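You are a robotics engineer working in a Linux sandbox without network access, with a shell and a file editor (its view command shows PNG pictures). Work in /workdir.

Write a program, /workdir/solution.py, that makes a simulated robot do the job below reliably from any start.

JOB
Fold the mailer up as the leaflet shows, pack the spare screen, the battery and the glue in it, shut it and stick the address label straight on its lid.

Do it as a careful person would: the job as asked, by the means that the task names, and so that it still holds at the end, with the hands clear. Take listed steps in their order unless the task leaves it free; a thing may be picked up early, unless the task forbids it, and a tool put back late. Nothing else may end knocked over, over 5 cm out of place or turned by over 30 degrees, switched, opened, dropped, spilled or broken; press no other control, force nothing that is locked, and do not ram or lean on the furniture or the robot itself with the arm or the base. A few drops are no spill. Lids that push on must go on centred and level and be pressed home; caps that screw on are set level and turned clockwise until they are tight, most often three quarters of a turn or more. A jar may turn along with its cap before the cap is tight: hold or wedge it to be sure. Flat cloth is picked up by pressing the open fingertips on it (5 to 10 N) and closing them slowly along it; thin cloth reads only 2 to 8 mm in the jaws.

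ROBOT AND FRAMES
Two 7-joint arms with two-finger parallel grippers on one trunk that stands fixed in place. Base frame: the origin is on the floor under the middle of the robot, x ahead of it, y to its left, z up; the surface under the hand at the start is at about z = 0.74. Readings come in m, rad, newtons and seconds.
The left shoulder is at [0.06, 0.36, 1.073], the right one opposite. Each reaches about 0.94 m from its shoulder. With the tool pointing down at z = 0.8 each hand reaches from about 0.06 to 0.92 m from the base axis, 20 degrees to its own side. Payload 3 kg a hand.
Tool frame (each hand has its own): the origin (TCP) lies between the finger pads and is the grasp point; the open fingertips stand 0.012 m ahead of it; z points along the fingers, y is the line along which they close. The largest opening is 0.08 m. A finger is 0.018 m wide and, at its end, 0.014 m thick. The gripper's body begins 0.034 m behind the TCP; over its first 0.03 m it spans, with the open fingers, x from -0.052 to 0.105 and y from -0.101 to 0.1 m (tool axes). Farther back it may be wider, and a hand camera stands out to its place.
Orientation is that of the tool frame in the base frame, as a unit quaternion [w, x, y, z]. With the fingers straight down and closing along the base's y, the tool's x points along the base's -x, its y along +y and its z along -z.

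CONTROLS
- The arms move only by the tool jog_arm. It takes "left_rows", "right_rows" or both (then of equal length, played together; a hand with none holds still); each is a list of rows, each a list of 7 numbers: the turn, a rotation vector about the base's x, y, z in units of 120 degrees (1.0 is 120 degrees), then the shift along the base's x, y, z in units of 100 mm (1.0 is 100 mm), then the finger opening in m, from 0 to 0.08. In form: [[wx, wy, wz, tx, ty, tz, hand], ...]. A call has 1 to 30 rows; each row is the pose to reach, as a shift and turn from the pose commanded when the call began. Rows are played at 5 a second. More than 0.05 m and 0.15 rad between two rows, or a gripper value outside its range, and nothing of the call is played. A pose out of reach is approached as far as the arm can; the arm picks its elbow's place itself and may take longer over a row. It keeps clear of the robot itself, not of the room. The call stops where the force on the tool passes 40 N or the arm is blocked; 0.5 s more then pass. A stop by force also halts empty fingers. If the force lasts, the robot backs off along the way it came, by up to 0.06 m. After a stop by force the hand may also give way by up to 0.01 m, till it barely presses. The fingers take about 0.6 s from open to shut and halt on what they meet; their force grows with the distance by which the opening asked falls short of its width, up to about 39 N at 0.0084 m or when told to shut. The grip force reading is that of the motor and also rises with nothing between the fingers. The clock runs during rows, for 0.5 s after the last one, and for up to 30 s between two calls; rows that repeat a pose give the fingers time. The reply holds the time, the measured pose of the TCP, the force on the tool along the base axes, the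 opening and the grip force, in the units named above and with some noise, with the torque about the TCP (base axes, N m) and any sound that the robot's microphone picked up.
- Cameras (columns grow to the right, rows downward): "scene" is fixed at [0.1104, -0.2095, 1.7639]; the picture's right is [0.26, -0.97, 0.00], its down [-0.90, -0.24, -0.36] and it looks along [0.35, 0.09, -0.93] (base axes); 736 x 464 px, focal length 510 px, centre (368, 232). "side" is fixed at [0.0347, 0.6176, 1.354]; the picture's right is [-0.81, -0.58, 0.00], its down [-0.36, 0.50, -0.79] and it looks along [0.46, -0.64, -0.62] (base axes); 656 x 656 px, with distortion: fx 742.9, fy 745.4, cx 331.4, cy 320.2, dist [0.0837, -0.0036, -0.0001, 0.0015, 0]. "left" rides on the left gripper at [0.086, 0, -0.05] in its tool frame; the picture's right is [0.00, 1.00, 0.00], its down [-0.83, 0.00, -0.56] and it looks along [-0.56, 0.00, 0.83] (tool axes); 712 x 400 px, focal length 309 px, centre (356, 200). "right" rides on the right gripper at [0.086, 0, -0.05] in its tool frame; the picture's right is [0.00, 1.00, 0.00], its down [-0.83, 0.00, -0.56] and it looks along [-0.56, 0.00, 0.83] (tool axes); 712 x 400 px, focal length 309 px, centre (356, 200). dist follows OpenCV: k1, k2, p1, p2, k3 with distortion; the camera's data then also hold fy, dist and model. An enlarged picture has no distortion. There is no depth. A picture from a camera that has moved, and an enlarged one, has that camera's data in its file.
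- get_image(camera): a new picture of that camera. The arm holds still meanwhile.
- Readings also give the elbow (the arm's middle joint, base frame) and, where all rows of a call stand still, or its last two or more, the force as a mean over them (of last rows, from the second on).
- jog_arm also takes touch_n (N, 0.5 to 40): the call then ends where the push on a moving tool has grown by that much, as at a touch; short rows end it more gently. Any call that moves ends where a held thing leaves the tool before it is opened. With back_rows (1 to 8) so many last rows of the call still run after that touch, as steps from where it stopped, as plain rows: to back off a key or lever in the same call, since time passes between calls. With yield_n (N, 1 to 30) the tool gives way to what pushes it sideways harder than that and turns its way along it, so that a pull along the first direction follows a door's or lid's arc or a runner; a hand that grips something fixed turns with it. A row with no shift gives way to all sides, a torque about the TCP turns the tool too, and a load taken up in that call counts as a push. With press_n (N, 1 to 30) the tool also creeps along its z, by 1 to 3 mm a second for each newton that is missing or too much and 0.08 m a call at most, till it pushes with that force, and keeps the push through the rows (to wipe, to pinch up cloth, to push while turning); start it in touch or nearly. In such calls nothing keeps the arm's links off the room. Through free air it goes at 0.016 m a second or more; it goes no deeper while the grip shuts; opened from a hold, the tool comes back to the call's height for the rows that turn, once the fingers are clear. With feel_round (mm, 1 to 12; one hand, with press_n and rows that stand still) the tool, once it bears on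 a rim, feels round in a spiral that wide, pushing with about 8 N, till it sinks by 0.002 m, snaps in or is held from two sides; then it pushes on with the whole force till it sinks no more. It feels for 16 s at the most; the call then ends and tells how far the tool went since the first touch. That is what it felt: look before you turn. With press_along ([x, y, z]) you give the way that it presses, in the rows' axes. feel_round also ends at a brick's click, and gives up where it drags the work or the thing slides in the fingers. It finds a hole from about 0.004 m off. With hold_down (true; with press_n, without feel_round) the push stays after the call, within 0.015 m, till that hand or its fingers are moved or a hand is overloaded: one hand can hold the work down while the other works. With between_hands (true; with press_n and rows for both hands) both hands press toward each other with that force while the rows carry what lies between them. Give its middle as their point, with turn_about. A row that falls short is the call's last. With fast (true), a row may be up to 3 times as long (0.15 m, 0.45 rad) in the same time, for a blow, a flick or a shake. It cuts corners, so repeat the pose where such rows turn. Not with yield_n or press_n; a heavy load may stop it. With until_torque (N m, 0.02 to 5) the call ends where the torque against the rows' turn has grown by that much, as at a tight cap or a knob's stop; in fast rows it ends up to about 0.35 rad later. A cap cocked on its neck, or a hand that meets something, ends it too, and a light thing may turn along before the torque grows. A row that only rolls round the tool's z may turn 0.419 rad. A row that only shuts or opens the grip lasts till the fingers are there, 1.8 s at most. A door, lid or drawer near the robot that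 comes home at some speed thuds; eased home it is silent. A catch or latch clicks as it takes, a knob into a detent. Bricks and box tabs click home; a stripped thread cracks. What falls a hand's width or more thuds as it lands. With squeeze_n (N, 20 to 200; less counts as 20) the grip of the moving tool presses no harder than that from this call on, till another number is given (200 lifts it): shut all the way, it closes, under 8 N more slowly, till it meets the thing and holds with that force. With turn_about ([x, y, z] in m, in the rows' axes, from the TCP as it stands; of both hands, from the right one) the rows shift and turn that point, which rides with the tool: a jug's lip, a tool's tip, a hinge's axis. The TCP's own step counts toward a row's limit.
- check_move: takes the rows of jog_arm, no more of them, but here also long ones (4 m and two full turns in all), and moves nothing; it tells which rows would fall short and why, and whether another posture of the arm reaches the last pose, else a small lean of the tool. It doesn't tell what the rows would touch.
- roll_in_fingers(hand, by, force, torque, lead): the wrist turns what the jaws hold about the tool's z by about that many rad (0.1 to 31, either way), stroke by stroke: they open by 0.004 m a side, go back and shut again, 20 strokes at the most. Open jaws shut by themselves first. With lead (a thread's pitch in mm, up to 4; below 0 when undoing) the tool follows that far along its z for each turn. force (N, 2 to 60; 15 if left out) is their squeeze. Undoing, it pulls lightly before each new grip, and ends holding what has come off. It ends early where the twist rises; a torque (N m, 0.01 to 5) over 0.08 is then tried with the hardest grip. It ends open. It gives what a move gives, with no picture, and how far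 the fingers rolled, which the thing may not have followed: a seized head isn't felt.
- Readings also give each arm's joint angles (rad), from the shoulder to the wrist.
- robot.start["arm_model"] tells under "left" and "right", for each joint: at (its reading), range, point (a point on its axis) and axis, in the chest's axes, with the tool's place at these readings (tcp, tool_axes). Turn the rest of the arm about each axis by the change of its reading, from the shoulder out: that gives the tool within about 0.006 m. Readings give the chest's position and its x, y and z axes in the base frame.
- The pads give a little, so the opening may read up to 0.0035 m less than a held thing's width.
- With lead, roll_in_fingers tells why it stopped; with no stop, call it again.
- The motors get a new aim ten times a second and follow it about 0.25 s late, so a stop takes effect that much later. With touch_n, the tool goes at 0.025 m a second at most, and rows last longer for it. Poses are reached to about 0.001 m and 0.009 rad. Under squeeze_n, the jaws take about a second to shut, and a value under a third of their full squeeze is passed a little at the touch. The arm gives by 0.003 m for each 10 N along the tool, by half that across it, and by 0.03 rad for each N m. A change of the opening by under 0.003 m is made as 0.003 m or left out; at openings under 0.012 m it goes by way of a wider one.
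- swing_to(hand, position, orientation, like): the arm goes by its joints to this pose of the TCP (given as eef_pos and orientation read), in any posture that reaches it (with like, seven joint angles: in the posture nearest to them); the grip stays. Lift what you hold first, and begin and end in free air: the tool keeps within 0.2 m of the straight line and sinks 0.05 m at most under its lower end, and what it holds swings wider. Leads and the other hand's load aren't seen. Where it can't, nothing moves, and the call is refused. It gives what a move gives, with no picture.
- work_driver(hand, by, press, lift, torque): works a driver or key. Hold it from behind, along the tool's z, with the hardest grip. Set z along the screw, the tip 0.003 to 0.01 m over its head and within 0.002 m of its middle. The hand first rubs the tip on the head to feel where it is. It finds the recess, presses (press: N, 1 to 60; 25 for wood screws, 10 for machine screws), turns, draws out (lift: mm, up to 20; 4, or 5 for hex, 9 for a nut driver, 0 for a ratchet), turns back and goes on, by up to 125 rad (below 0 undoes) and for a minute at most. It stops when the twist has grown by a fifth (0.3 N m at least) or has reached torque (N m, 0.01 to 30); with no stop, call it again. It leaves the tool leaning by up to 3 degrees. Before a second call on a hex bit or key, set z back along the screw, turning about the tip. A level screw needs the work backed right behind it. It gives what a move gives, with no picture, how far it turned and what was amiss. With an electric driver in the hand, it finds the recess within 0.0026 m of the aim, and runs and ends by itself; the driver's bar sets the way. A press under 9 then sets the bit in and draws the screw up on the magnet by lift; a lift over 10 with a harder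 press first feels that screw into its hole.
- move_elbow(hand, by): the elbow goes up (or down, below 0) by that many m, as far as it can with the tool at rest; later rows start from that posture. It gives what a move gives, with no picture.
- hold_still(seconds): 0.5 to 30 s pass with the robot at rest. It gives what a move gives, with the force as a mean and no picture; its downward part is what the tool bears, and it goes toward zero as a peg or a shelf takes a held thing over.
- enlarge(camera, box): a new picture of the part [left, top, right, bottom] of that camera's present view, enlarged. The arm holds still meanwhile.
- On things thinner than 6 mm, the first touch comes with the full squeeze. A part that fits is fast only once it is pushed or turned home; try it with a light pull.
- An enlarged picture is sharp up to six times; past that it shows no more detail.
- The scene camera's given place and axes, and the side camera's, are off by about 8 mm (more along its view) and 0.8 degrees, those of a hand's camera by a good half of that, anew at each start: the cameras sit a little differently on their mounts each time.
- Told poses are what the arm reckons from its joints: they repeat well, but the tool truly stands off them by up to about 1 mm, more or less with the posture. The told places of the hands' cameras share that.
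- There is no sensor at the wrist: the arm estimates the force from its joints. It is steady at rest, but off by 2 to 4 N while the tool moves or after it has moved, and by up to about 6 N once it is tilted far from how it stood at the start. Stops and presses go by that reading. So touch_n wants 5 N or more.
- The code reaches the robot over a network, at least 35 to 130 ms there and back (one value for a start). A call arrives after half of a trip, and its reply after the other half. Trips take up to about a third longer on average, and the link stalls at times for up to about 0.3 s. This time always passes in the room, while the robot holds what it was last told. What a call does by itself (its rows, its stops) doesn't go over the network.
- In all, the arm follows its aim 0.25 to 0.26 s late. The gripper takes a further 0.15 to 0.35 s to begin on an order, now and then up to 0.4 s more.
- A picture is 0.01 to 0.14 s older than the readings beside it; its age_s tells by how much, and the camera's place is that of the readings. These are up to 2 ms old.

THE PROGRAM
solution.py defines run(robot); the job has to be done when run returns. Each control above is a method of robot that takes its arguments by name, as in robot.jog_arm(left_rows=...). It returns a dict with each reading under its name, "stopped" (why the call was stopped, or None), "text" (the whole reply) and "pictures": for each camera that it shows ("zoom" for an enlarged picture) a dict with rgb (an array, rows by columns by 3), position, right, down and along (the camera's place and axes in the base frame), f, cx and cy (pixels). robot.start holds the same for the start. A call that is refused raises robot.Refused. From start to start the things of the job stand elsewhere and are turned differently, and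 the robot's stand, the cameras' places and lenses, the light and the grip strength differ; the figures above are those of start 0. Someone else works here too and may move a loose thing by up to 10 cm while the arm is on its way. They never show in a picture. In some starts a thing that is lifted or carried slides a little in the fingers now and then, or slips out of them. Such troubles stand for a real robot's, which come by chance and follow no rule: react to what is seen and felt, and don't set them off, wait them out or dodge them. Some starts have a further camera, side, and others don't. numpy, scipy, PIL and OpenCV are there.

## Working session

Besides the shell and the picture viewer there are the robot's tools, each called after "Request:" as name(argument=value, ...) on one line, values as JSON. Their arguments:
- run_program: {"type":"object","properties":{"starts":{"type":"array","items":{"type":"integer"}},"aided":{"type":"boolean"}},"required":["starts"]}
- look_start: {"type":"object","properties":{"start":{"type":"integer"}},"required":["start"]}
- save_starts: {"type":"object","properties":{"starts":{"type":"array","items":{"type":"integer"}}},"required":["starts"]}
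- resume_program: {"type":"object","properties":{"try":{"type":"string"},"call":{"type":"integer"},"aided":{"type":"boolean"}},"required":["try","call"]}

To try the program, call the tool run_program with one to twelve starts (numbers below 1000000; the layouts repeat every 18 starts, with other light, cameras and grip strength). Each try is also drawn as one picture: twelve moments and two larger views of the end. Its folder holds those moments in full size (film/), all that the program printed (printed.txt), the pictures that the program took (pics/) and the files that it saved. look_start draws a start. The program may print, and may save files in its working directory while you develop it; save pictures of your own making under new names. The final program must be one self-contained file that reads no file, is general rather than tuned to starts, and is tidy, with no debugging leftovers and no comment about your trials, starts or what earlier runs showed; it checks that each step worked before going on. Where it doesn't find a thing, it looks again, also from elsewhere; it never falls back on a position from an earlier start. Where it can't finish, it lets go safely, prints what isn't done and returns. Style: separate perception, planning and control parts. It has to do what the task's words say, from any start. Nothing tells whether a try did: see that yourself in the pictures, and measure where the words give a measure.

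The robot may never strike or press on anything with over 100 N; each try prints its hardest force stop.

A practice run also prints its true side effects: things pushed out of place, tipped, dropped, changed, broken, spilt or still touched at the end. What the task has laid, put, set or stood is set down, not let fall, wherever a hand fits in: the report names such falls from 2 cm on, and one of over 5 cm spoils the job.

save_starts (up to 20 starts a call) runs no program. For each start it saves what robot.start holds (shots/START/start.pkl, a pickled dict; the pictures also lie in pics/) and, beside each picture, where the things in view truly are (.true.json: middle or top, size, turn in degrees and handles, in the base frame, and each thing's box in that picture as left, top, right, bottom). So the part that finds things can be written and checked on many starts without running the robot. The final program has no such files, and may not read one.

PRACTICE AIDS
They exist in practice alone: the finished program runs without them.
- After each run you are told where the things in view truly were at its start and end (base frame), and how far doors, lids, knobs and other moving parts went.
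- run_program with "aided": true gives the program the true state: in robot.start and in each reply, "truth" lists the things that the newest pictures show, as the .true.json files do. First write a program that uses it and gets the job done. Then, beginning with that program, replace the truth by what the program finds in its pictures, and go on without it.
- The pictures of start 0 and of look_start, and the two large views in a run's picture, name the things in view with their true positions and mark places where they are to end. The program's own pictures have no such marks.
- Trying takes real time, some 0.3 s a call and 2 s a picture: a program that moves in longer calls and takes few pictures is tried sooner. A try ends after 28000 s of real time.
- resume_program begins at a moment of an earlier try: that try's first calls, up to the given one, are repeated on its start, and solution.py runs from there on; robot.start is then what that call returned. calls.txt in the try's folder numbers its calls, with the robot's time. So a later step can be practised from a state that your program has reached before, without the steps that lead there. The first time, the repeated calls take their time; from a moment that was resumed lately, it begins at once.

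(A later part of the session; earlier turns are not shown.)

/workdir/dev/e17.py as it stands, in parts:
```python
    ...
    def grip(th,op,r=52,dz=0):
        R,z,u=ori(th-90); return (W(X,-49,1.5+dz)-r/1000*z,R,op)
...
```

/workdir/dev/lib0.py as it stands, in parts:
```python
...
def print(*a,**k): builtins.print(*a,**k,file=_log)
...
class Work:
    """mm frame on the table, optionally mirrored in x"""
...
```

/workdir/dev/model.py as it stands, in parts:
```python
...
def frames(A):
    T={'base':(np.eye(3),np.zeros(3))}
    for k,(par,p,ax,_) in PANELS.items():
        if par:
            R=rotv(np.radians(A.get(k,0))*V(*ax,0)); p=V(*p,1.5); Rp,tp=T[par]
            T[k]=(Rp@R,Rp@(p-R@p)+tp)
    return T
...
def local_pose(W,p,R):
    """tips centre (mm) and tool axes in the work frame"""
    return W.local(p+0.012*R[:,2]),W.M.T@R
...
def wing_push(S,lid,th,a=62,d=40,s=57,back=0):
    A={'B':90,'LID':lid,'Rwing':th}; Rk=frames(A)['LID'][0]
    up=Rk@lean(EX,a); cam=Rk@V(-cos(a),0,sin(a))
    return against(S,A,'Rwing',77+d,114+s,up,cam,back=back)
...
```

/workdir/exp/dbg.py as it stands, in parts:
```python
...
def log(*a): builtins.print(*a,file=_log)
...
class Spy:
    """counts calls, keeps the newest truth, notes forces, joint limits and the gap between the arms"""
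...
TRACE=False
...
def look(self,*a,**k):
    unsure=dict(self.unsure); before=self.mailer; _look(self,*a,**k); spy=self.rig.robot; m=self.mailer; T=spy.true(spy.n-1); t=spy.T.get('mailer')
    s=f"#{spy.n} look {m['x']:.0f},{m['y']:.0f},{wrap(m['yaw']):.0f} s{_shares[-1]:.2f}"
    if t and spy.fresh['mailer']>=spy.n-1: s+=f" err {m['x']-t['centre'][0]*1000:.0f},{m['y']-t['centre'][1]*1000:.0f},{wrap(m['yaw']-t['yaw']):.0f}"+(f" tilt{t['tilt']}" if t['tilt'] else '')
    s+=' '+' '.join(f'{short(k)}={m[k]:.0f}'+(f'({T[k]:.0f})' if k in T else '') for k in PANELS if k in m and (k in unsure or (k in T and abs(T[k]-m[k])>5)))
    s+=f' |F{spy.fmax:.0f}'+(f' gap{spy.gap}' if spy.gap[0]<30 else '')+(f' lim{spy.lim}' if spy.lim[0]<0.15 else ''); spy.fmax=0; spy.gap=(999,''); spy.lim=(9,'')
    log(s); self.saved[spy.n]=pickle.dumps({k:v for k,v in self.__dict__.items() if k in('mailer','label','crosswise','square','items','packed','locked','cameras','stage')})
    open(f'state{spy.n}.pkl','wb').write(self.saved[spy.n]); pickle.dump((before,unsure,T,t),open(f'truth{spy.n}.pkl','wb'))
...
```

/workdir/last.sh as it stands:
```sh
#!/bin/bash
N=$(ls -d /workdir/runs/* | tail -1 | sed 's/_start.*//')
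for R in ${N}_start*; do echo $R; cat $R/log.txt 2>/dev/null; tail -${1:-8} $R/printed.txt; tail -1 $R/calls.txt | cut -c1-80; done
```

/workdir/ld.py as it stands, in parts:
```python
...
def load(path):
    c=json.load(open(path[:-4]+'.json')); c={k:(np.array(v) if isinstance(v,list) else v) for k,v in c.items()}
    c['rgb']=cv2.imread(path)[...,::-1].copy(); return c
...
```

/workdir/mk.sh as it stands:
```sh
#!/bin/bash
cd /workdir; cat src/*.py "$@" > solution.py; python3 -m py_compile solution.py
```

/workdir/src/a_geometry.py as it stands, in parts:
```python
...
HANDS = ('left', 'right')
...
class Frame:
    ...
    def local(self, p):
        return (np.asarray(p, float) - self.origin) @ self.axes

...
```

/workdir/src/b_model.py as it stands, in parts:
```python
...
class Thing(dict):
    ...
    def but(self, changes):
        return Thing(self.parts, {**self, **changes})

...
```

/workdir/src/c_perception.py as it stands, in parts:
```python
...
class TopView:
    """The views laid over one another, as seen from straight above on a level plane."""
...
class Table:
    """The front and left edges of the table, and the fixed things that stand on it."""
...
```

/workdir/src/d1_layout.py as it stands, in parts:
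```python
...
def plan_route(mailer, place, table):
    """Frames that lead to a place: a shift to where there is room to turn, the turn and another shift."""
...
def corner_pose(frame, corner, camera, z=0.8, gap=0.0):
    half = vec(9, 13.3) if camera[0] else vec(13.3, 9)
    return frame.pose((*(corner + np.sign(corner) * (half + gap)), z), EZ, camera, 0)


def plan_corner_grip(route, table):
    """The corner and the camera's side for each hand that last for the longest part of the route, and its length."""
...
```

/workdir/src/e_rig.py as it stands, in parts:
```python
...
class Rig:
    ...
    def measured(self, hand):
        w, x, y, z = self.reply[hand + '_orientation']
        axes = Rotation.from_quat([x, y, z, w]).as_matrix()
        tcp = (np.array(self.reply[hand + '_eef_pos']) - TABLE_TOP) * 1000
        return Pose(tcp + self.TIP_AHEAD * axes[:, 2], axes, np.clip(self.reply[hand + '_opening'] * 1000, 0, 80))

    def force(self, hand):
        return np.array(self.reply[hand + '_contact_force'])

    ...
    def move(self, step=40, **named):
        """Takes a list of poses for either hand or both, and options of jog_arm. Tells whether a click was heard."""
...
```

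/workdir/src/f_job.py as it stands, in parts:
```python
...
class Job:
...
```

```bash
cd /workdir; for f in z3 z5 z6 w1 w2 w3 w4; do echo "#### $f"; cat dev/$f.py; done
```

```text
#### z3
def main(robot):
    g=X(robot,14); W=g.W; g.A.update(F=84,B=80,T=15)
    for side,mx,h,o in (('L',-1,'left','right'),('R',1,'right','left')):
        if side=='R': W=g.locate()
        S=W.side(mx); O=W.side(-mx); A=dict(F=84,B=80)
        hold=lambda z: nose(O,178,0,z+17*sin(15),15,60,out=EX,camera=1)
        if side=='R':
            g.mv(right=[nose(S,178,0,20,15,60),nose(S,200,0,100,15,60)])
            g.mv(left=[hold(110),hold(8)]); g.mv(left=[hold(-4)],step=0.003)
        go=lambda *P,**k: g.mv(**{h:list(P)},**k)
        shift=lambda P,*d: (P[0]+S.dir(*d)/1000,P[1],P[2])
        if side=='L': go(g.up(h,40),shift(front_ear(S,A,-15),60,60,240))
        go(shift(front_ear(S,A,-15),30,0,90),front_ear(S,A,-15))
        for ths in ((0,15,30,45),(60,75,90),(105,120,132)):
            go(*[front_ear(S,A,t) for t in ths],step=0.012); g.tell(ths)
        g.wait(15)
        go(*[front_ear(S,A,t) for t in (120,100,80,60)],step=0.012); g.tell('released')
        P=back_ear(S,A,-12)
        go(shift(front_ear(S,A,60),40,0,40),shift(P,55,0,45),shift(P,30,0,3),P); g.tell('behind')
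        for ths in ((0,10,20,30),(45,55,64)):
            go(*[back_ear(S,A,t) for t in ths],step=0.012); g.tell(ths)
        g.wait(12)
        go(*[back_ear(S,A,t) for t in (50,35,20)],shift(back_ear(S,A,20),40,0,20),step=0.02); g.tell('released')
        go(back_ear2(S,175,45,45),back_ear2(S,*BACK2[0]))
        for qs in (BACK2[1:3],BACK2[3:5],BACK2[5:]):
            go(*[back_ear2(S,*q) for q in qs],step=0.012); g.tell(qs[-1])
        g.wait(15)
        go(*[back_ear2(S,*q) for q in BACK2[-2:1:-1]],back_ear2(S,150,20,60),back_ear2(S,190,10,120),step=0.02); g.tell('released')
    g.view((0,0,60),0.45)
#### z5
def main(robot):
    g=X(robot,14); W=g.W; g.A.update(F=77,B=72,T=15)
    for side,mx,h,o in (('R',1,'right','left'),):
        if side=='R': W=g.locate()
        S=W.side(mx); O=W.side(-mx); A=dict(F=80,B=76)
        hold=lambda z: nose(O,178,0,z+17*sin(15),15,60,out=EX,camera=1)
        if side=='R':
            g.mv(right=[nose(S,178,0,20,15,60),nose(S,200,0,100,15,60)])
            g.mv(left=[hold(110),hold(8)]); g.mv(left=[hold(-4)],step=0.003)
        go=lambda *P,**k: g.mv(**{h:list(P)},**k)
        shift=lambda P,*d: (P[0]+S.dir(*d)/1000,P[1],P[2])
        if side=='L': go(g.up(h,40),shift(front_ear(S,A,-15),60,60,240))
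        go(shift(front_ear(S,A,-15),30,0,90),front_ear(S,A,-15))
        for ths in ((0,15,30,45),(60,75,90),(105,120,132)):
            go(*[front_ear(S,A,t) for t in ths],step=0.012); g.tell(ths)
        g.wait(15)
        go(*[front_ear(S,A,t) for t in (120,100,80,60)],step=0.012); g.tell('released')
        P=back_ear(S,A,-12)
        go(shift(front_ear(S,A,60),40,0,40),shift(P,55,0,45),shift(P,30,0,3),P); g.tell('behind')
        for ths in ((0,10,20,30),(45,55,64)):
            go(*[back_ear(S,A,t) for t in ths],step=0.012); g.tell(ths)
        g.wait(12)
        go(*[back_ear(S,A,t) for t in (50,35,20)],shift(back_ear(S,A,20),40,0,20),step=0.02); g.tell('released')
        go(back_ear2(S,175,45,45),back_ear2(S,*BACK2[0]))
        for qs in (BACK2[1:3],BACK2[3:5],BACK2[5:]):
            go(*[back_ear2(S,*q) for q in qs],step=0.012); g.tell(qs[-1])
        g.wait(15)
        go(*[back_ear2(S,*q) for q in BACK2[-2:1:-1]],back_ear2(S,150,20,60),back_ear2(S,190,10,120),step=0.02); g.tell('released')
    g.mv(left=[hold(20),shift(hold(110),-30,0,0)]); g.view((0,0,60),0.45)
#### z6
def main(robot):
    g=X(robot,14); W=g.W; L,R=W.side(-1),W.side(1); Y=-3; g.A.update(F=78,B=75,T=15,Lfe=77,Rfe=78,Lbe=73,Rbe=74)
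    def both(f,**k): g.mv(left=f(L),right=f(R),**k)
    both(lambda S:[jaw(S,235,Y,120,4,54),jaw(S,233,Y,8,4,54)])
    both(lambda S:[jaw(S,228,Y,0.3,4,54),jaw(S,224,Y,0,4,54),jaw(S,217.5,Y,-1,4,54)],step=0.003); g.tell('preload')
    arc=lambda S,t,pre: jaw(S,156.5+(66.5-pre)*cos(t),Y,-1+(66.5-pre)*sin(t),4,54)
    for ts in ((3,7,11,16,21),(26,31,36,41,46,51)):
        both(lambda S:[arc(S,t,6) for t in ts]); g.tell(ts)
    both(lambda S:[arc(S,45,0),arc(S,35,-3),arc(S,20,-7),jaw(S,245,Y,30,10,22)],step=0.02); g.tell('released'); g.need(Liw=15,Riw=15)
    E=lambda S,x,z,a,op: jaw(S,x,Y,z,a,op,'inner','back')
    both(lambda S:[E(S,245,50,19,0),E(S,225,12,19,0)]); g.tell('ready')
    for pts in (((205,20,19,0),(190,40,19,0)),((170,58,19,0),(150,72,19,0)),((125,85,25,10),(100,95,35,25)),((75,97,42,40),(55,95,45,46))):
        both(lambda S:[E(S,*q) for q in pts],step=0.012); g.tell(pts[-1])
    P=lambda S,x,z,a,op: jaw(S,x,Y,z,a,op)
    both(lambda S:[P(S,91,48,42,46)],step=0.012); g.tell('two point')
    g.mv(left=[P(L,93,50,55,50)],step=0.012); g.tell('left back')
    for q in ((91,38,32,42),(90.5,30,20,38),(90.5,28,10,30),(90.5,28,0,22),(90.5,28,0,14),(90.5,28,0,9),(90.5,24,0,9),(90.5,21,0,9),(90.5,18,0,9),(90.5,15,0,9)):
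        g.mv(right=[P(R,*q)],step=0.008); g.tell((q,g.last['right_opening'],g.last['right_gripper_force']))
    g.pic('right')
    g.mv(right=[P(R,100,25,0,30),P(R,100,120,0,30)]); g.tell('released'); g.pic('right'); g.view()
#### w1
def main(robot):
    g=X(robot,14); W=g.W; L,R=W.side(-1),W.side(1); Y=-3; g.A.update(F=78,B=70,T=15)
    P=lambda S,x,z,a,op: jaw(S,x,Y,z,a,op)
    g.cams=dict(g.cams); g.cams['right']=g.pic('right'); g.zoom('right',W.pt(85,-25,66),0.035)
    g.mv(left=[P(L,105,46,45,50),P(L,122,44,45,50),P(L,148,43,45,50),P(L,190,50,45,50),P(L,215,70,40,50),P(L,215,150,30,50)],step=0.02)
    g.mv(left=[L.pose((110,-10,150),lean(EX,40),az(-50),80)]); g.tell('look')
    g.cams['left']=g.pic('left'); g.zoom('left',W.pt(82,0,5),0.06); g.zoom('left',W.pt(82,45,62),0.06); g.zoom('left',W.pt(82,-45,62),0.06)
    for t in g.reply['truth']: print(t)
#### w2
def lock(g,S,h):
    go=lambda *P,**k: g.mv(**{h:list(P)},**k)
    go(claw(S,90.3,40,0,24,8),claw(S,90.1,31,0,9.3,8),step=0.008); g.wait(0.5); g.tell(('pinch',g.last[h+'_opening'],g.last[h+'_gripper_force']))
    for z in (22,16,13):
        r=go(claw(S,90.1,z,0,9.3,8),step=0.004); g.tell((z,g.last[h+'_opening'],g.last[h+'_gripper_force']))
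        if 'click' in r['text']: break
    go(claw(S,90.1,28,0,9.3,8),claw(S,100,30,0,30,8)); g.tell('released')
def main(robot):
    g=X(robot,14); W=g.W; L,R=W.side(-1),W.side(1); g.A.update(F=78,B=75,T=15,Lfe=77,Rfe=78,Lbe=73,Rbe=74)
    def both(f,**k): g.mv(left=f(L),right=f(R),**k)
    E=lambda S,x,z,a,op,Y=-12: claw(S,x,z,a,op,0,Y,'inner','back')
    both(lambda S:[E(S,*q) for q in ((219,24,27,0,-3),(209,39,35,0,-5),(194,52,42,0,-8),(178,62,45,0),(157,76,45,25),(132,86,45,50))],step=0.012); g.tell('lifted')
    both(lambda S:[claw(S,*q) for q in ((148,43,45,50),(122,44,45,50),(105,46,45,50),(91,48,45,48))],step=0.012); g.tell('up')
    g.mv(left=[claw(L,91,50,55,50)],step=0.012)
    g.mv(right=[claw(R,91,47,30,43,3),claw(R,90.5,48,15,39,6),claw(R,90.3,50,3,36,8)],step=0.008); g.tell('loose')
    g.mv(left=[claw(L,*q) for q in ((105,46,45,50),(122,44,45,50),(148,43,45,50),(190,50,45,50),(215,70,40,50),(215,150,20,50))],step=0.02); g.tell('left off'); g.A['Low']=43
    Fr=lambda x,y,z: L.pose((x,y-53.3,z),lean(EX,38),EX,80)
    g.mv(left=[L.pose((140,-20,170),lean(EX,25),az(-45),80),Fr(80,-40,150),Fr(55,-80,100),Fr(55,-80,50)]); g.tell('front')
    g.mv(left=[Fr(55,-64,50),Fr(55,-49,50)],step=0.006); g.tell('F pushed')
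    g.mv(left=[Fr(55,-75,50)],step=0.01); g.tell('F released')
    Tu=lambda x,y,z: L.pose((x,y+13.3,z),lean(EX,35),EX,0)
    g.mv(left=[Fr(60,-70,110),Fr(70,-10,170),Tu(130,0,200),Tu(150,130,220),Tu(45,130,198)]); g.tell('back')
    for y in (70,45,32):
        g.mv(left=[Tu(45,y,200)],step=0.012); g.tell(y)
    lock(g,R,'right'); g.need(Rtop=85)
    g.mv(left=[Tu(45,70,200)])
    W=g.locate(); L,R=W.side(-1),W.side(1)
    g.mv(right=[claw(R,100,60,0,50,8),claw(R,100,60,30,50,4),claw(R,90.5,50,55,50)]); g.tell('stop')
    g.mv(left=[Tu(150,80,220),L.pose((170,0,190),lean(EX,25),az(-45),50),claw(L,215,150,20,50),claw(L,215,70,40,50),claw(L,190,50,45,50)]); g.tell('claw')
    g.mv(left=[claw(L,*q) for q in ((148,43,45,50),(122,44,45,50),(105,46,45,50),(91,48,45,48))],step=0.012); g.tell('up')
    g.mv(left=[claw(L,91,47,30,43,3),claw(L,90.5,48,15,39,6),claw(L,90.3,50,3,36,8)],step=0.008); g.tell('loose')
    lock(g,L,'left')
    g.mv(left=[claw(L,100,110,0,30,8),claw(L,200,140,10,30,8)],right=[claw(R,120,70,50,50),claw(R,200,120,20,50)]); g.tell('done'); g.view((0,0,60),0.35)
#### w3
def lock(g,S,h):
    go=lambda *P,**k: g.mv(**{h:list(P)},**k)
    go(claw(S,90.3,40,0,24,8),claw(S,90.1,31,0,9.3,8),step=0.008); g.wait(0.5); g.tell(('pinch',g.last[h+'_opening'],g.last[h+'_gripper_force']))
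    for z in (22,16,13):
        r=go(claw(S,90.1,z,0,9.3,8),step=0.004); g.tell((z,g.last[h+'_opening'],g.last[h+'_gripper_force']))
        if 'click' in r['text']: break
    go(claw(S,90.1,28,0,9.3,8),claw(S,100,30,0,30,8)); g.tell('released')
def main(robot):
    g=X(robot,14); W=g.W; L,R=W.side(-1),W.side(1); g.A.update(F=88,B=87,T=15,Lfe=77,Rfe=88,Lbe=73,Rbe=88,Row=90,Rtop=90,Riw=90)
    E=lambda S,x,z,a,op,Y=-12: claw(S,x,z,a,op,0,Y,'inner','back')
    Tu=lambda x,y,z: L.pose((x,y+13.3,z),lean(EX,35),EX,0)
    g.mv(left=[Tu(150,80,220),L.pose((200,0,190),lean(EX,25),az(-45),0),E(L,205,130,25,0),E(L,190,75,42,0)]); g.tell('claw')
    g.mv(left=[E(L,*q) for q in ((178,66,45,0),(157,76,45,25),(132,86,45,50))],step=0.012); g.tell('lifted')
    g.mv(left=[claw(L,*q) for q in ((148,43,45,50),(122,44,45,50),(105,46,45,50),(91,48,45,48))],step=0.012); g.tell('up')
    g.mv(left=[claw(L,91,47,30,43,3),claw(L,90.5,48,15,39,6),claw(L,90.3,50,3,36,8)],step=0.008); g.tell('loose')
    lock(g,L,'left')
    g.mv(left=[claw(L,100,110,0,30,8),claw(L,200,140,10,30,8)],right=[claw(R,120,70,50,50),claw(R,200,120,20,50)]); g.tell('done'); g.view((0,0,60),0.35)
#### w4
def main(robot):
    g=X(robot,14); W=Work((0.445,0.075),np.radians(-83)); g.W=W; L,R=W.side(-1),W.side(1); g.A.update(F=88,B=87,T=15,Lfe=90,Rfe=88,Lbe=90,Rbe=88,Row=90,Rtop=90,Riw=90)
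    h='left'; S=L
    def go(*P,step=0.004,**k):
        r=g.play({h:g.line(h,*P,step=step)},**k); g.tell((round(P[-1][2]*1000,1),g.last[h+'_opening'],g.last[h+'_gripper_force'],round(W.local(g.pose(h)[0])[2]-12,1))); return r
    go(claw(S,90.3,40,0,24,8),claw(S,90.1,31,0,9.3,8),step=0.008); g.wait(0.5); g.tell(('pinch',g.last[h+'_opening'],g.last[h+'_gripper_force']))
    for z in (22,22,22,16,16,13):
        r=go(claw(S,90.1,z,0,g.last[h+'_opening']*1000 if g.last['stopped'] else g.cmd[h][2]*1000,8))
        if r['stopped']: print(r['text'])
```

```bash
cd /workdir; for f in w7 w8 w9 w10 w12 w13 w14; do echo "#### $f"; cat dev/$f.py; done; ./last.sh; cat runs/097*/calls.txt | tail -8 | cut -c1-400
```

```text
#### w7
def main(robot):
    g=X(robot,14); W=g.W; L,R=W.side(-1),W.side(1); g.A.update(TRAY)
    g.mv(right=[wall_hold(R,120,30),wall_hold(R,45,30)]); g.mv(right=[wall_hold(R,45,0)]); g.tell('hold')
    g.mv(left=[tuck_pinch(L,0,12,60,lift=70),tuck_pinch(L,0,12,60)]); g.mv(left=[tuck_pinch(L,0,12,0)]); g.tell('pinch')
    for a,b in ((0,-40),(-40,-80),(-80,-105)):
        g.mv(left=[tuck_pinch(L,t,max(12,-t),0) for t in np.linspace(a,b,9)[1:]]); g.tell(b)
    g.wait(15)
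    g.mv(left=[tuck_pinch(L,t,-t,0) for t in np.linspace(-105,-65,9)[1:]]); g.tell('back')
    g.mv(left=[tuck_pinch(L,-65,65,60)]); g.tell('open'); lid=g.A['LID']
    g.mv(left=[tuck_pinch(L,-65,65,60,lift=70)]); 
    P=wing_push(L,lid,0,back=12); out=lambda P,*d:(P[0]+L.dir(*d)/1000,P[1],P[2])
    g.mv(left=[out(P,50,-10,100),out(P,40,0,0),P]); g.tell('under')
    for a,b in ((0,50),(50,100),(100,130),(130,145),(145,160)):
        g.mv(left=[wing_push(L,lid,t) for t in np.linspace(a,b,6)[1:]],soft=True); g.tell(b)
        if np.linalg.norm(g.force('left'))>9: break
    g.wait(15); g.view((0,50,70),0.4,'scene'); g.tell('held')
    g.mv(left=[wing_push(L,lid,t) for t in np.linspace(b,60,10)[1:]]); g.mv(left=[out(wing_push(L,lid,60),60,0,60)]); g.view((0,50,70),0.4,'scene'); g.tell('released')
#### w8
def fold_wing(g,S,h,lid):
    go=lambda *P,**k: g.mv(**{h:list(P)},**k)
    P=wing_push(S,lid,0,back=12)
    go(shift(S,P,50,-10,100),shift(S,P,40,0,0),P); g.tell('under')
    for a,b in ((0,100),(100,160)):
        go(*[wing_push(S,lid,t) for t in np.linspace(a,b,11)[1:]],soft=True); g.tell(b)
    g.wait(15)
    go(*[wing_push(S,lid,t) for t in np.linspace(b,60,10)[1:]],shift(S,wing_push(S,lid,60),60,0,60)); g.tell('released')
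def main(robot):
    g=X(robot,14); W=g.W; L,R=W.side(-1),W.side(1); g.A.update({**TRAY,'LID':-64,'T':61,'Lwing':93})
    g.mv(right=[wall_hold(R,45,30)]); g.mv(right=[wall_hold(R,120,30),shift(R,wall_hold(R,140,0),130,0,0)])
    g.mv(left=[wall_hold(L,140,30),wall_hold(L,45,30)]); g.mv(left=[wall_hold(L,45,0)],squeeze_n=20); g.tell('hold')
    fold_wing(g,R,'right',-64)
    g.mv(left=[wall_hold(L,45,30)]); g.mv(left=[wall_hold(L,140,30)],right=[shift(R,wall_hold(R,160,0),200,0,0)]); g.tell('free')
    for c,yaw,size,fl,r,p,off in (((0.583,0.398),-55,(132,58,16),3,0,22,54),((0.48,0.523),-6,(85,48,16),19,3,12,30),((0.7,0.265),-145,(115,24,18),35,5,0,0)):
        I=Work(c,np.radians(yaw if sin(yaw)<0 else yaw+180))
        G=lambda z,op: I.pose((-off,0,size[2]-7+z),EZ,-EX,op)
        g.mv(left=[G(120,80),G(0,80)]); g.mv(left=[G(0,0)],squeeze_n=20); g.wait(0.5); w=g.last['left_opening']*1000; g.tell(('grip',w,g.last['left_gripper_force']))
        P=lambda op: place(W,size,fl,0,r,p,off,7,op)
        g.mv(left=[G(120,0),shift(W,P(0),0,0,90),shift(W,P(0),0,0,20)]); g.mv(left=[P(0)],step=0.006); g.tell('down')
        g.mv(left=[P(size[1]+3)]); g.wait(0.5); g.tell(('open',g.last['left_opening']))
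        g.mv(left=[shift(W,P(size[1]+3),0,0,100)]); g.pic('left')
        print({n:(W.local(t['centre']).round(),t['yaw'],t['tilt']) for n,t in truth(g.reply).items() if n in('glue','battery','spare screen')})
    g.mv(left=[shift(L,wall_hold(L,160,0),160,0,0)]); g.view((0,30,50),0.3,'scene'); g.tell('packed')
#### w9
def main(robot):
    g=X(robot,14); W=g.W; L,R=W.side(-1),W.side(1); g.A.update({**TRAY,'LID':-64,'T':61,'Lwing':93,'Rwing':92})
    for c,yaw,size,fl,r,p,off in (((0.583,0.398),-55,(132,58,16),3,0,22,54),((0.48,0.523),-6,(85,48,16),19,3,12,30),((0.7,0.265),-145,(115,24,18),35,5,0,0)):
        I=Work(c,np.radians(yaw if sin(yaw)<0 else yaw+180))
        G=lambda z,op: I.pose((-off,0,size[2]-7+z),EZ,-EX,op)
        g.mv(left=[G(120,80),G(0,80)]); g.mv(left=[G(0,0)],squeeze_n=20); g.wait(0.5); w=g.last['left_opening']*1000; g.tell(('grip',w,g.last['left_gripper_force']))
        P=lambda op: place(W,size,fl,0,r,p,off,7,op)
        g.mv(left=[G(60,0),W.pose((-260,0,125),EZ,-EX,0),W.pose((-off,0,125),EZ,-EX,0),shift(W,P(0),0,0,20)]); g.mv(left=[P(0)],step=0.006); g.tell('down')
        g.mv(left=[P(size[1]+3)]); g.wait(0.5); g.tell(('open',g.last['left_opening']))
        g.mv(left=[shift(W,P(size[1]+3),0,0,30),W.pose((0,0,135),EZ,-EX,80)]); g.pic('left')
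        print({n:(W.local(t['centre']).round(),t['yaw'],t['tilt']) for n,t in truth(g.reply).items() if n in('glue','battery','spare screen')})
        g.mv(left=[W.pose((-220,0,135),EZ,-EX,80)])
    g.view((0,30,50),0.3,'scene'); g.tell('packed')
#### w10
def main(robot):
    g=X(robot,14); W=g.W; L,R=W.side(-1),W.side(1); g.A.update({**TRAY,'LID':-63,'T':61,'Lwing':93,'Rwing':92})
    g.mv(right=[rim_hold(R,-70),rim_hold(R,-10)]); g.mv(right=[rim_hold(R,4)],step=0.003); g.tell('hold')
    P=shut_pose(W,-63,61,back=20)
    g.mv(left=[shift(W,P,-150,0,50),shift(W,P,0,0,50),P]); g.tell('behind')
    lam=(-63,-45,-20,0,25,45,53,60); tau=(61,80,90,95,105,115,118,115)
    for a,b in zip(lam,lam[1:]):
        g.mv(left=[shut_pose(W,l,np.interp(l,lam,tau)) for l in np.linspace(a,b,5)[1:]],step=0.012); g.view((0,20,80),0.3); g.tell((b,np.interp(b,lam,tau)))
    for y,z in ((-15,85),(-18,76),(-20,70),(-20,66)):
        g.mv(left=[W.pose((-5,y,z),EZ,-EX,50)],step=0.006); g.tell(z)
    g.wait(15); g.tell('held')
    g.mv(left=[W.pose((-5,-20,120),EZ,-EX,50)],right=[rim_hold(R,-70)]); g.tell('released')
    g.mv(left=[W.pose((-250,-20,220),EZ,-EX,50)]); g.wait(10); g.view((0,0,50),0.25,'scene'); g.tell('end')
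#### w12
def lab(F,y,z,phi,op,x=0,cam=EX): return F.pose((x,y,z),V(0,-cos(phi),sin(phi)),cam,op)
def main(robot):
    g=X(robot,14); W=g.W; L,R=W.side(-1),W.side(1)
    F=Work((0.588,-0.326),np.radians(-82)); phi=35
    def lt(tag):
        g.zoom('side',g.pose('right')[0]+[0.03,0,-0.01],0.2); t=truth(g.reply).get('address label')
        g.tell((tag,g.last['right_opening'],t and (F.local(t['centre']).round(),t['yaw'],t['tilt'],t['size'],t['foot_top_z'])))
    g.mv(right=[g.up('right',100),lab(F,-80,150,phi,24),lab(F,-60,80,phi,24),lab(F,-31,75,phi,24)]); lt('at'); g.pic('right')
    g.mv(right=[lab(F,-31,75,phi,0)]); g.wait(0.5); lt('pinch'); g.pic('right')
    g.mv(right=[lab(F,-30,85,phi,0),lab(F,-26,100,phi,0)],step=0.005); lt('peel')
    g.mv(right=[lab(F,-18,120,phi,0),lab(F,-15,140,phi,0)],step=0.005); lt('peel')
    g.mv(right=[lab(F,-25,170,phi,0)],step=0.01); lt('off'); g.pic('right')
#### w13
def lab(F,y,z,phi,op,x=0,cam=EX): return F.pose((x,y,z),V(0,-cos(phi),sin(phi)),cam,op)
def main(robot):
    g=X(robot,14); W=Work((0.447,0.078),np.radians(-84)); g.W=W; L,R=W.side(-1),W.side(1); phi=35; g.cmd['right'][2]=0
    g.A.update({**TRAY,'LID':91,'T':88,'Lwing':92,'Rwing':92})
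    def lt(tag):
        g.zoom('scene',W.pt(0,0,70),0.16); t=truth(g.reply).get('address label')
        g.tell((tag,g.last['right_opening'],t and (W.local(t['centre']).round(),t['yaw'],t['tilt'],t['foot_top_z'])))
    g.mv(left=[W.pose((-330,60,160),EZ,-EX,0)])
    g.mv(right=[lab(W,-13,170,phi,0),lab(W,-13,125,phi,0)]); lt('above')
    g.mv(right=[lab(W,-14,112,phi,0)],step=0.003); lt('touch')
    g.mv(right=[lab(W,-23,98,phi,0)],step=0.003); lt('lay')
    g.mv(right=[lab(W,-29,80,phi,0)],step=0.003); lt('laid'); g.pic('right')
    g.mv(right=[lab(W,-29+2.3,80+3.3,phi,8)],step=0.003); g.wait(0.5); lt('open'); g.pic('right')
    g.mv(right=[lab(W,-50,83,phi,8)],step=0.003); lt('back'); g.pic('right')
    g.mv(right=[lab(W,-70,100,phi,8)]); lt('away'); g.pic('right')
#### w14
def lab(F,y,z,phi,op,x=0,cam=EX): return F.pose((x,y,z),V(0,-cos(phi),sin(phi)),cam,op)
def main(robot):
    g=X(robot,14); W=Work((0.447,0.078),np.radians(-84)); g.W=W; L,R=W.side(-1),W.side(1); phi=35; g.cmd['right'][2]=0
    g.A.update({**TRAY,'LID':91,'T':88,'Lwing':92,'Rwing':92})
    def lt(tag):
        g.zoom('scene',W.pt(0,0,70),0.16); t=truth(g.reply).get('address label')
        g.tell((tag,g.last['right_opening'],t and (W.local(t['centre']).round(),t['yaw'],t['tilt'],t['foot_top_z'])))
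    pin=lambda z: corner(L,(0,30,z),V(0.6,0.35,1),EY,0,-13.3,8.5)
    g.mv(left=[shift(L,pin(150),80,0,0),pin(85)]); g.mv(left=[pin(61)],step=0.003); lt('pinned'); g.pic('right')
    g.mv(right=[lab(W,-29+2.3,80+3.3,phi,8)],step=0.003); g.wait(0.5); lt('open')
    g.mv(right=[lab(W,-50,83,phi,8)],step=0.003); lt('back'); g.pic('right')
    g.mv(right=[lab(W,-70,100,phi,8)]); lt('away'); g.pic('right')
    g.mv(left=[pin(90),shift(L,pin(150),150,0,0)]); lt('free')
    P=lambda y,z: W.pose((0,y,z),EZ,-EY,16)
    g.mv(right=[lab(W,-70,150,phi,8),P(33,130),P(33,75)])
    for y in (34,17,0,-17,-33):
        g.mv(right=[P(y,72)]); g.mv(right=[P(y,62)],step=0.004); g.tell(y); g.mv(right=[P(y,74)])
    g.mv(right=[P(0,130),shift(R,P(0,150),200,0,0)]); lt('pressed')
    g.mv(right=[W.pose((110,0,75),lean(EX,30),EX,80)]); g.cams['right']=g.pic('right'); g.zoom('right',W.pt(0,0,66),0.07)
/workdir/runs/097_start14
survey [-0. -0.  0.] [ 2.  1. -0.] [ -0. -23.   1.] [ 2.  1. -0.] [-1. -2. -0.] places (570, 10, 26) (450, 40, 21)
#7 set_aside spare screen
#17 set_aside glue
#30 look 449,105,-86 s0.79 err 0,-1,0  |F3
#30 carry_by_corners
  #33 STOP stopped in row 8 (left hand): the force on the tool passed its limit at 40 N (the readings are from after the stop); the commanded
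  File "solution.py", line 977, in both
    self.rig.move(step=step, **{hand: [corner_pose(frame, *grip[hand], *level) for frame in frames for level in levels]
    ~~~~~~~~~~~~~^^^^^^^^^^^^^^^^^^^^^^^^^^^^^^^^^^^^^^^^^^^^^^^^^^^^^^^^^^^^^^^^^^^^^^^^^^^^^^^^^^^^^^^^^^^^^^^^^^^^^^
                                for hand in HANDS})
                                ^^^^^^^^^^^^^^^^^^^
  File "solution.py", line 834, in move
    raise Trouble('a move was stopped: ' + stopped)
<run_path>.Trouble: a move was stopped: stopped in row 8 (left hand): the force on the tool passed its limit at 40 N (the readings are from after the stop); the commanded pose is now the measured one
33 60.4 s jog_arm
26 48.1 s jog_arm
27 48.2 s get_image
28 52.5 s jog_arm
29 52.5 s get_image
30 52.6 s get_image
31 56.6 s jog_arm
32 58.4 s jog_arm
33 60.4 s jog_arm
```

```bash
cd /workdir; ls runs/097_start14 runs/097_start14/pics; cat >> exp/dbg.py <<'EOF'
RESUME=None
def resumed(robot,folder,n):
    import glob
    folder=glob.glob(f'/workdir/runs/{folder}')[0]
    job=Job(Spy(robot,n)); job.__dict__.update(pickle.load(open(f'{folder}/state{n}.pkl','rb')))
    t=job.table=Table.__new__(Table); t.top=TopView([]); d=np.load(f'{folder}/table.npz'); t.free,t.inward=d['free'].astype(float),d['inward'].astype(float)
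    np.savez_compressed('table.npz',**d)
    return job
EOF
cat > exp/r1.py <<'EOF'
def run(robot):
    global TRACE
    job=resumed(robot,'097_start14',30); rig=job.rig
    route=plan_route(job.mailer,job.crosswise,job.table); grip,count=plan_corner_grip(route,job.table)
    log(grip,count,len(route))
    def both(frames,*levels,step=40):
        rig.move(step=step,**{hand:[corner_pose(frame,*grip[hand],*level) for frame in frames for level in levels] for hand in HANDS})
        t=rig.robot.T['mailer']; f=frames[-1]
        log(*[f'{h[0]} e{np.round(f.local(rig.measured(h).tip)-f.local(rig.aim[h].tip),1).tolist()} F{f.axes.T@rig.force(h)}' for h in HANDS],f.local(np.array(t['centre'])*1000-(0,0,740)),round(t['yaw']-f.yaw))
    both(route[:1],(120,8),(12,8))
    both(route[:1],(1.6,7),(1.6,0.7),step=4)
    for i in range(0,count,3): both(route[i:min(count,i+3)],(1.6,0.7),step=16)
    both(route[count - 1:count], (1.6, 4), (20, 6), (100, 6))
    f=route[count-1]; job.mailer=job.mailer.but(dict(x=f.origin[0],y=f.origin[1],yaw=f.yaw)); job.look()
EOF
./mk.sh exp/dbg.py exp/r1.py
```

```text
runs/097_start14:
calls.txt
film
film.png
log.txt
pics
printed.txt
solution.py
state30.pkl
table.npz
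truth30.pkl

runs/097_start14/pics:
000_left.json
000_left.png
000_right.json
000_right.png
000_scene.json
000_scene.png
000_side.json
000_side.png
003_left.json
003_left.png
004_right.json
004_right.png
007_left.json
007_left.png
008_right.json
008_right.png
011_left.json
011_left.png
020_left.json
020_left.png
023_left.json
023_left.png
033_left.json
033_left.png
036_left.json
036_left.png
037_right.json
037_right.png
```

Request:
resume_program(try="097_start14", call=30, aided=true)

```text
start 14: the program ran to its end; ended at 72 s after 14 calls; force stops 0; side effects: none; picture: runs/098_start14/film.png
truly, at the start (base frame, m): mailer middle [0.449, 0.106, 0.741], turned -86.0 degrees; spare screen middle [0.583, 0.398, 0.748], turned -55.0 degrees; mailer inside top [0.453, 0.106, 0.743], turned -86.0 degrees; battery middle [0.48, 0.523, 0.748], turned -6.0 degrees; glue middle [0.7, 0.265, 0.749], turned -145.0 degrees; address label middle [0.588, -0.326, 0.815], turned -82.0 degrees; mailer left inner wall middle [0.435, 0.297, 0.741], turned to -0.0 degrees (shut 90.0, open 0.0); label feeder middle [0.628, -0.32, 0.777], turned -82.0 degrees; mailer right lid wing middle [0.616, 0.017, 0.741], turned to 0.0 degrees (shut 90.0, open 0.0); mailer left wall top middle [0.437, 0.262, 0.741], turned to -0.0 degrees (shut 90.0, open 0.0); mailer right back ear middle [0.536, 0.005, 0.741], turned to 0.0 degrees (shut 90.0, open 0.0); mailer left outer wall middle [0.44, 0.226, 0.741], turned to -0.0 degrees (shut 90.0, open 0.0); mailer right inner wall middle [0.463, -0.086, 0.741], turned to -0.0 degrees (shut 90.0, open 0.0); mailer left back ear middle [0.521, 0.217, 0.741], turned to 0.0 degrees (shut 90.0, open 0.0); mailer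 right wall top middle [0.46, -0.051, 0.741], turned to -0.0 degrees (shut 90.0, open 0.0); mailer right outer wall middle [0.457, -0.015, 0.741], turned to -0.0 degrees (shut 90.0, open 0.0)
truly, at the end (base frame, m): mailer middle [0.511, 0.04, 0.742], turned -19.0 degrees; spare screen middle [0.58, 0.66, 0.748], turned 0.0 degrees; mailer inside top [0.512, 0.044, 0.743], turned -19.0 degrees; battery middle [0.48, 0.523, 0.748], turned -6.0 degrees; glue middle [0.442, 0.66, 0.749], turned 0.0 degrees; address label middle [0.588, -0.326, 0.815], turned -82.0 degrees; mailer left lid wing middle [0.469, 0.226, 0.742], turned to 0.1 degrees (shut 90.0, open 0.0); mailer right front ear middle [0.584, -0.07, 0.742], turned to 0.0 degrees (shut 90.0, open 0.0); mailer tuck flap middle [0.59, 0.265, 0.742], turned to 0.0 degrees (shut 90.0, open 0.0); mailer front wall middle [0.484, -0.036, 0.742], turned to 0.1 degrees (shut 90.0, open 0.0); mailer lid middle [0.564, 0.193, 0.742], turned to 0.0 degrees (shut 90.0, open 0.0); mailer left back ear middle [0.437, 0.151, 0.742], turned to 0.2 degrees (shut 90.0, open 0.0); mailer back wall middle [0.538, 0.117, 0.742], turned to -0.0 degrees (shut 90.0, open 0.0); mailer right outer wall middle [0.625, 0.0, 0.742], turned to 0.0 degrees (shut 90.0, open 0.0); mailer right wall top middle [0.659, -0.012, 0.742], turned to 0.1 degrees (shut 90.0, open 0.0); mailer right lid wing middle [0.659, 0.159, 0.742], turned to 0.0 degrees (shut 90.0, open 0.0)
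truly, parts that move: mailer left inner wall turns from 90 (shut) to 0 (open) degrees: -0 at the start, -0 to -0 on the way, 0 at the end; mailer right lid wing turns from 90 (shut) to 0 (open) degrees: 0 at the start, 0 to 0 on the way, 0 at the end; mailer left wall top turns from 90 (shut) to 0 (open) degrees: -0 at the start, -0 to 0.1 on the way, 0.1 at the end; mailer right back ear turns from 90 (shut) to 0 (open) degrees: 0 at the start, 0 to 0 on the way, 0 at the end; mailer left outer wall turns from 90 (shut) to 0 (open) degrees: -0 at the start, -0 to -0 on the way, -0 at the end; mailer right inner wall turns from 90 (shut) to 0 (open) degrees: -0 at the start, -0 to -0 on the way, 0 at the end; mailer left back ear turns from 90 (shut) to 0 (open) degrees: 0 at the start, 0 to 0.6 on the way, 0.2 at the end; mailer right wall top turns from 90 (shut) to 0 (open) degrees: -0 at the start, -0 to 0.1 on the way, 0.1 at the end
```

```bash
cd /workdir; ./last.sh
```

```text
/workdir/runs/098_start14
{'left': ((-130, 50.5), array([0., 1., 0.])), 'right': ((130, -50.5), array([-0., -1., -0.]))} 21 30
l e[-0.3, 0.1, 0.2] F[-1. -2.  3.] r e[-0.5, -0.3, 0.1] F[ 2. -2.  1.] [-1. -0.  1.] 0
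l e[-0.2, 0.3, 0.5] F[-1. -1.  0.] r e[-0.2, -0.3, -0.4] F[ 1. -2.  0.] [-1. -0.  1.] 0
l e[-0.2, 0.2, -0.2] F[-1. -2.  1.] r e[0.2, -0.4, -0.2] F[ 1. -2.  0.] [ 0. -4.  2.] 1
l e[-0.6, 0.4, 0.4] F[-4. -1.  1.] r e[-0.3, -0.7, -0.1] F[ 2. -2.  0.] [-0. -4.  2.] 1
l e[0.0, 0.1, 0.2] F[-2. -1.  1.] r e[-0.6, 0.0, 0.0] F[ 0. -1.  2.] [0. 0. 2.] -1
l e[0.2, 1.0, 0.9] F[ 0. -0.  2.] r e[-0.4, -0.4, -0.2] F[-2. -0.  0.] [0. 0. 2.] -1
l e[0.5, 0.4, 0.7] F[-2.  0.  0.] r e[-0.4, -0.6, 0.1] F[ 0.  0. -0.] [0. 0. 2.] 0
l e[-0.2, 0.1, -0.1] F[-2. -0.  0.] r e[-0.1, -0.1, -0.3] F[ 1. -2.  1.] [1. 1. 1.] -1
l e[-0.1, 0.5, 0.2] F[-2.  0.  2.] r e[0.4, 0.2, -0.2] F[ 1. -1. -1.] [1. 0. 2.] 0
l e[-0.0, 0.5, 0.6] F[-0.  1.  1.] r e[-0.4, -0.1, -0.1] F[ 1. -1.  0.] [1. 0. 2.] 0
#44 look 511,39,-20 s0.75 err 0,-1,-1  |F4
44 72.0 s get_image
```

```bash
cd /workdir; mkdir -p /tmp/w; cd /tmp/w; cat /workdir/dev/lib0.py /workdir/dev/model.py > old.py; python3 - <<'EOF'
import old,numpy as np
from old import *
S=Work((0,0),0)
for back in (12,0):
  for th in ((0,) if back else range(0,161,10)):
    P=wing_push(S,-64,th,back=back); tip,R=local_pose(S,P[0],P[1]); Rk,t=frames({'B':90,'LID':-64})['LID']
    old.builtins.print(th,back,(Rk.T@(tip-t)).round(1),tip.round())
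EOF
cd /workdir; cat runs/09[0-4]*/log.txt | cut -c1-220 | tail -60; grep -l wing_push runs/*/solution.py | tail -20
```

```text
0 12 [117.  171.  -31.4] [117. 115.  62.]
0 0 [117.  171.  -19.4] [117. 109.  73.]
10 0 [119.3 171.   -7.9] [119. 104.  83.]
20 0 [119. 171.   3.] [119. 100.  93.]
30 0 [116.9 171.   12.4] [117.  95. 101.]
40 0 [114.  171.   19.6] [114.  92. 108.]
50 0 [110.1 171.   25.9] [110.  90. 113.]
60 0 [104.7 171.   31.7] [105.  87. 119.]
70 0 [ 97.2 171.   36.7] [ 97.  85. 123.]
80 0 [ 90.6 171.   39.7] [ 91.  83. 126.]
90 0 [ 82.7 171.   41.5] [ 83.  83. 127.]
100 0 [ 74.2 171.   41.6] [ 74.  83. 128.]
110 0 [ 65.8 171.   40. ] [ 66.  83. 126.]
120 0 [ 58.5 171.   37. ] [ 59.  85. 123.]
130 0 [ 53.8 171.   34.2] [ 54.  86. 121.]
140 0 [ 49.5 171.   30.9] [ 49.  87. 118.]
150 0 [ 45.5 171.   26.9] [ 45.  89. 114.]
160 0 [ 41.7 171.   21.6] [ 42.  91. 110.]
[   0.     -108.1474  151.4152] [[ 0.4865  0.1392  0.8625]
 [ 0.0684 -0.9903  0.1212]
 [ 0.871   0.     -0.4913]]
[   0.     -137.6592   87.266 ] [[-0.0897  0.1392  0.9862]
 [-0.0126 -0.9903  0.1386]
 [ 0.9959  0.      0.0906]]
[131.6608 -59.4982  72.3856] [[-0.0404  0.9885  0.1458]
 [-0.2637 -0.1512  0.9527]
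 [ 0.9638  0.      0.2668]]
[{'name': 'address label', 'centre': [0.588, -0.326, 0.815], 'size': [0.06, 0.085, 0.0], 'yaw': -82.0, 'tilt': 0, 'foot_top_z': [0.814, 0.816]}, {'name': 'label feeder', 'centre': [0.628, -0.32, 0.777], 'size': [0.12, 0.
[{'name': 'address label', 'centre': [0.588, -0.326, 0.815], 'size': [0.06, 0.085, 0.0], 'yaw': -82.0, 'tilt': 0, 'foot_top_z': [0.814, 0.816]}, {'name': 'label feeder', 'centre': [0.628, -0.32, 0.777], 'size': [0.12, 0.
[{'name': 'address label', 'centre': [0.588, -0.326, 0.815], 'size': [0.06, 0.085, 0.0], 'yaw': -82.0, 'tilt': 0, 'foot_top_z': [0.814, 0.816]}, {'name': 'label feeder', 'centre': [0.628, -0.32, 0.777], 'size': [0.12, 0.
#3 ('at', 0.0243, (array([ 0.,  0., 75.]), -82.0, 0, [0.06, 0.085, 0.0], [0.814, 0.816])) |box 0,0,1 y-84 t0 Rtop=83 Row=90 Rwing=92 Riw=96 Rfe=89 Rbe=89 LID=91 T=88 B=91 F=89 Ltop=84 Lfe=89 Liw=95 Lwing=93 
#7 ('pinch', 0.0015, (array([ 1.,  1., 81.]), -82.0, 0, [0.06, 0.085, 0.0], [0.815, 0.826])) |r e2,-1,6 F-0,-3,17 |box 0,0,1 y-84 t0  
#10 ('peel', 0.0004, (array([-0.,  5., 90.]), -81.0, 19, [0.06, 0.085, 0.0], [0.815, 0.846])) |box 0,0,1 y-84 t0  
#12 ('peel', 0.0004, (array([ -1.,   9., 119.]), -81.0, 41, [0.06, 0.085, 0.0], [0.831, 0.886])) |box 0,0,1 y-84 t0  
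#14 ('off', 0.0004, (array([ -0.,  -1., 148.]), -81.0, 41, [0.06, 0.085, 0.0], [0.861, 0.916])) |box 0,0,1 y-84 t0  
#4 ('above', 0.0004, (array([  0.,  13., 104.]), -84.0, 40, [0.818, 0.871])) |box 0,0,1 y-84 t0 Ltop=84 Low=90 Liw=95 Lwing=93 LID=91 F=89 T=88 B=91 Rtop=83 Row=90 Riw=96 Rwing=92 Lfe=89 Rfe=90 Lbe=90 Rbe=90 
#6 ('touch', 0.0004, (array([-1., 13., 93.]), -84.0, 37, [0.807, 0.858])) |box 0,0,1 y-84 t0  
#8 ('lay', 0.0004, (array([-0.,  8., 86.]), -84.0, 24, [0.808, 0.844])) |box 0,0,1 y-84 t0  
#10 ('laid', 0.0004, (array([-1.,  3., 77.]), -84.0, 1, [0.808, 0.826])) |box -0,-1,1 y-84 t0  
#14 ('open', 0.0084, (array([-1.,  3., 77.]), -84.0, 0, [0.808, 0.825])) |box -0,-1,1 y-84 t0  
#17 ('back', 0.0084, (array([ -2., -16.,  76.]), -82.0, 12, [0.808, 0.824])) |box -2,-20,1 y-82 t0  
#20 ('away', 0.0084, (array([ -2., -17.,  67.]), -82.0, 4, [0.804, 0.809])) |box -2,-20,1 y-82 t0  
#4 ('pinned', 0.0004, (array([-1.,  3., 76.]), -84.0, 3, [0.807, 0.825])) |l e1,1,6 F-4,-3,18 |box -0,-1,2 y-84 t0 LID=90 T=89 F=89 Rtop=83 Ltop=84 Rwing=92 B=91 Rfe=89 Riw=96 Liw=95 Row=90 Low=90 Lfe=89 Lbe=90 Rbe=90 Lw
#8 ('open', 0.0084, (array([-1.,  4., 76.]), -84.0, 1, [0.806, 0.826])) |l e1,1,6 F-4,-2,17 |box -0,-1,1 y-84 t0  [l slab/Low:-2 slab/Ltop:-1 slab/B:-0 LID:0 slab/Lbe:1 slab/Liw:2] [arms l7/hand:42]
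#10 ('back', 0.0084, (array([ 0.,  1., 66.]), -84.0, 1, [0.805, 0.808])) |l e1,1,6 F-4,-3,17 |box -0,-1,1 y-84 t0  [l slab/Low:-2 slab/Ltop:-1 slab/B:-0 LID:0 slab/Lbe:1 slab/Liw:2]
#13 ('away', 0.0084, (array([ 0.,  1., 66.]), -84.0, 1, [0.805, 0.808])) |l e1,1,6 F-4,-2,17 |box -0,-1,1 y-84 t0  [l slab/Low:-2 slab/Ltop:-1 slab/B:-0 LID:0 slab/Lbe:1 slab/Liw:2]
#16 ('free', 0.0084, (array([ 0.,  1., 66.]), -84.0, 3, [0.804, 0.809])) |l e0,-0,-0 F-3,-3,-0 |box -0,-1,1 y-84 t0  
     > right hand out of reach, approached as far as the arm can: row 6 (row 6: joint 5, 6 at its end (1 is at the shoulder); short by 0.004 m and 0.07 rad)
#17 ABORT |r e1,-84,66 F1,-1,-0 |box -0,-1,1 y-84 t0  
runs/086_start14/solution.py
runs/087_start14/solution.py
runs/088_start14/solution.py
runs/089_start14/solution.py
runs/090_start14/solution.py
runs/091_start14/solution.py
runs/092_start14/solution.py
runs/093_start14/solution.py
runs/094_start14/solution.py
```

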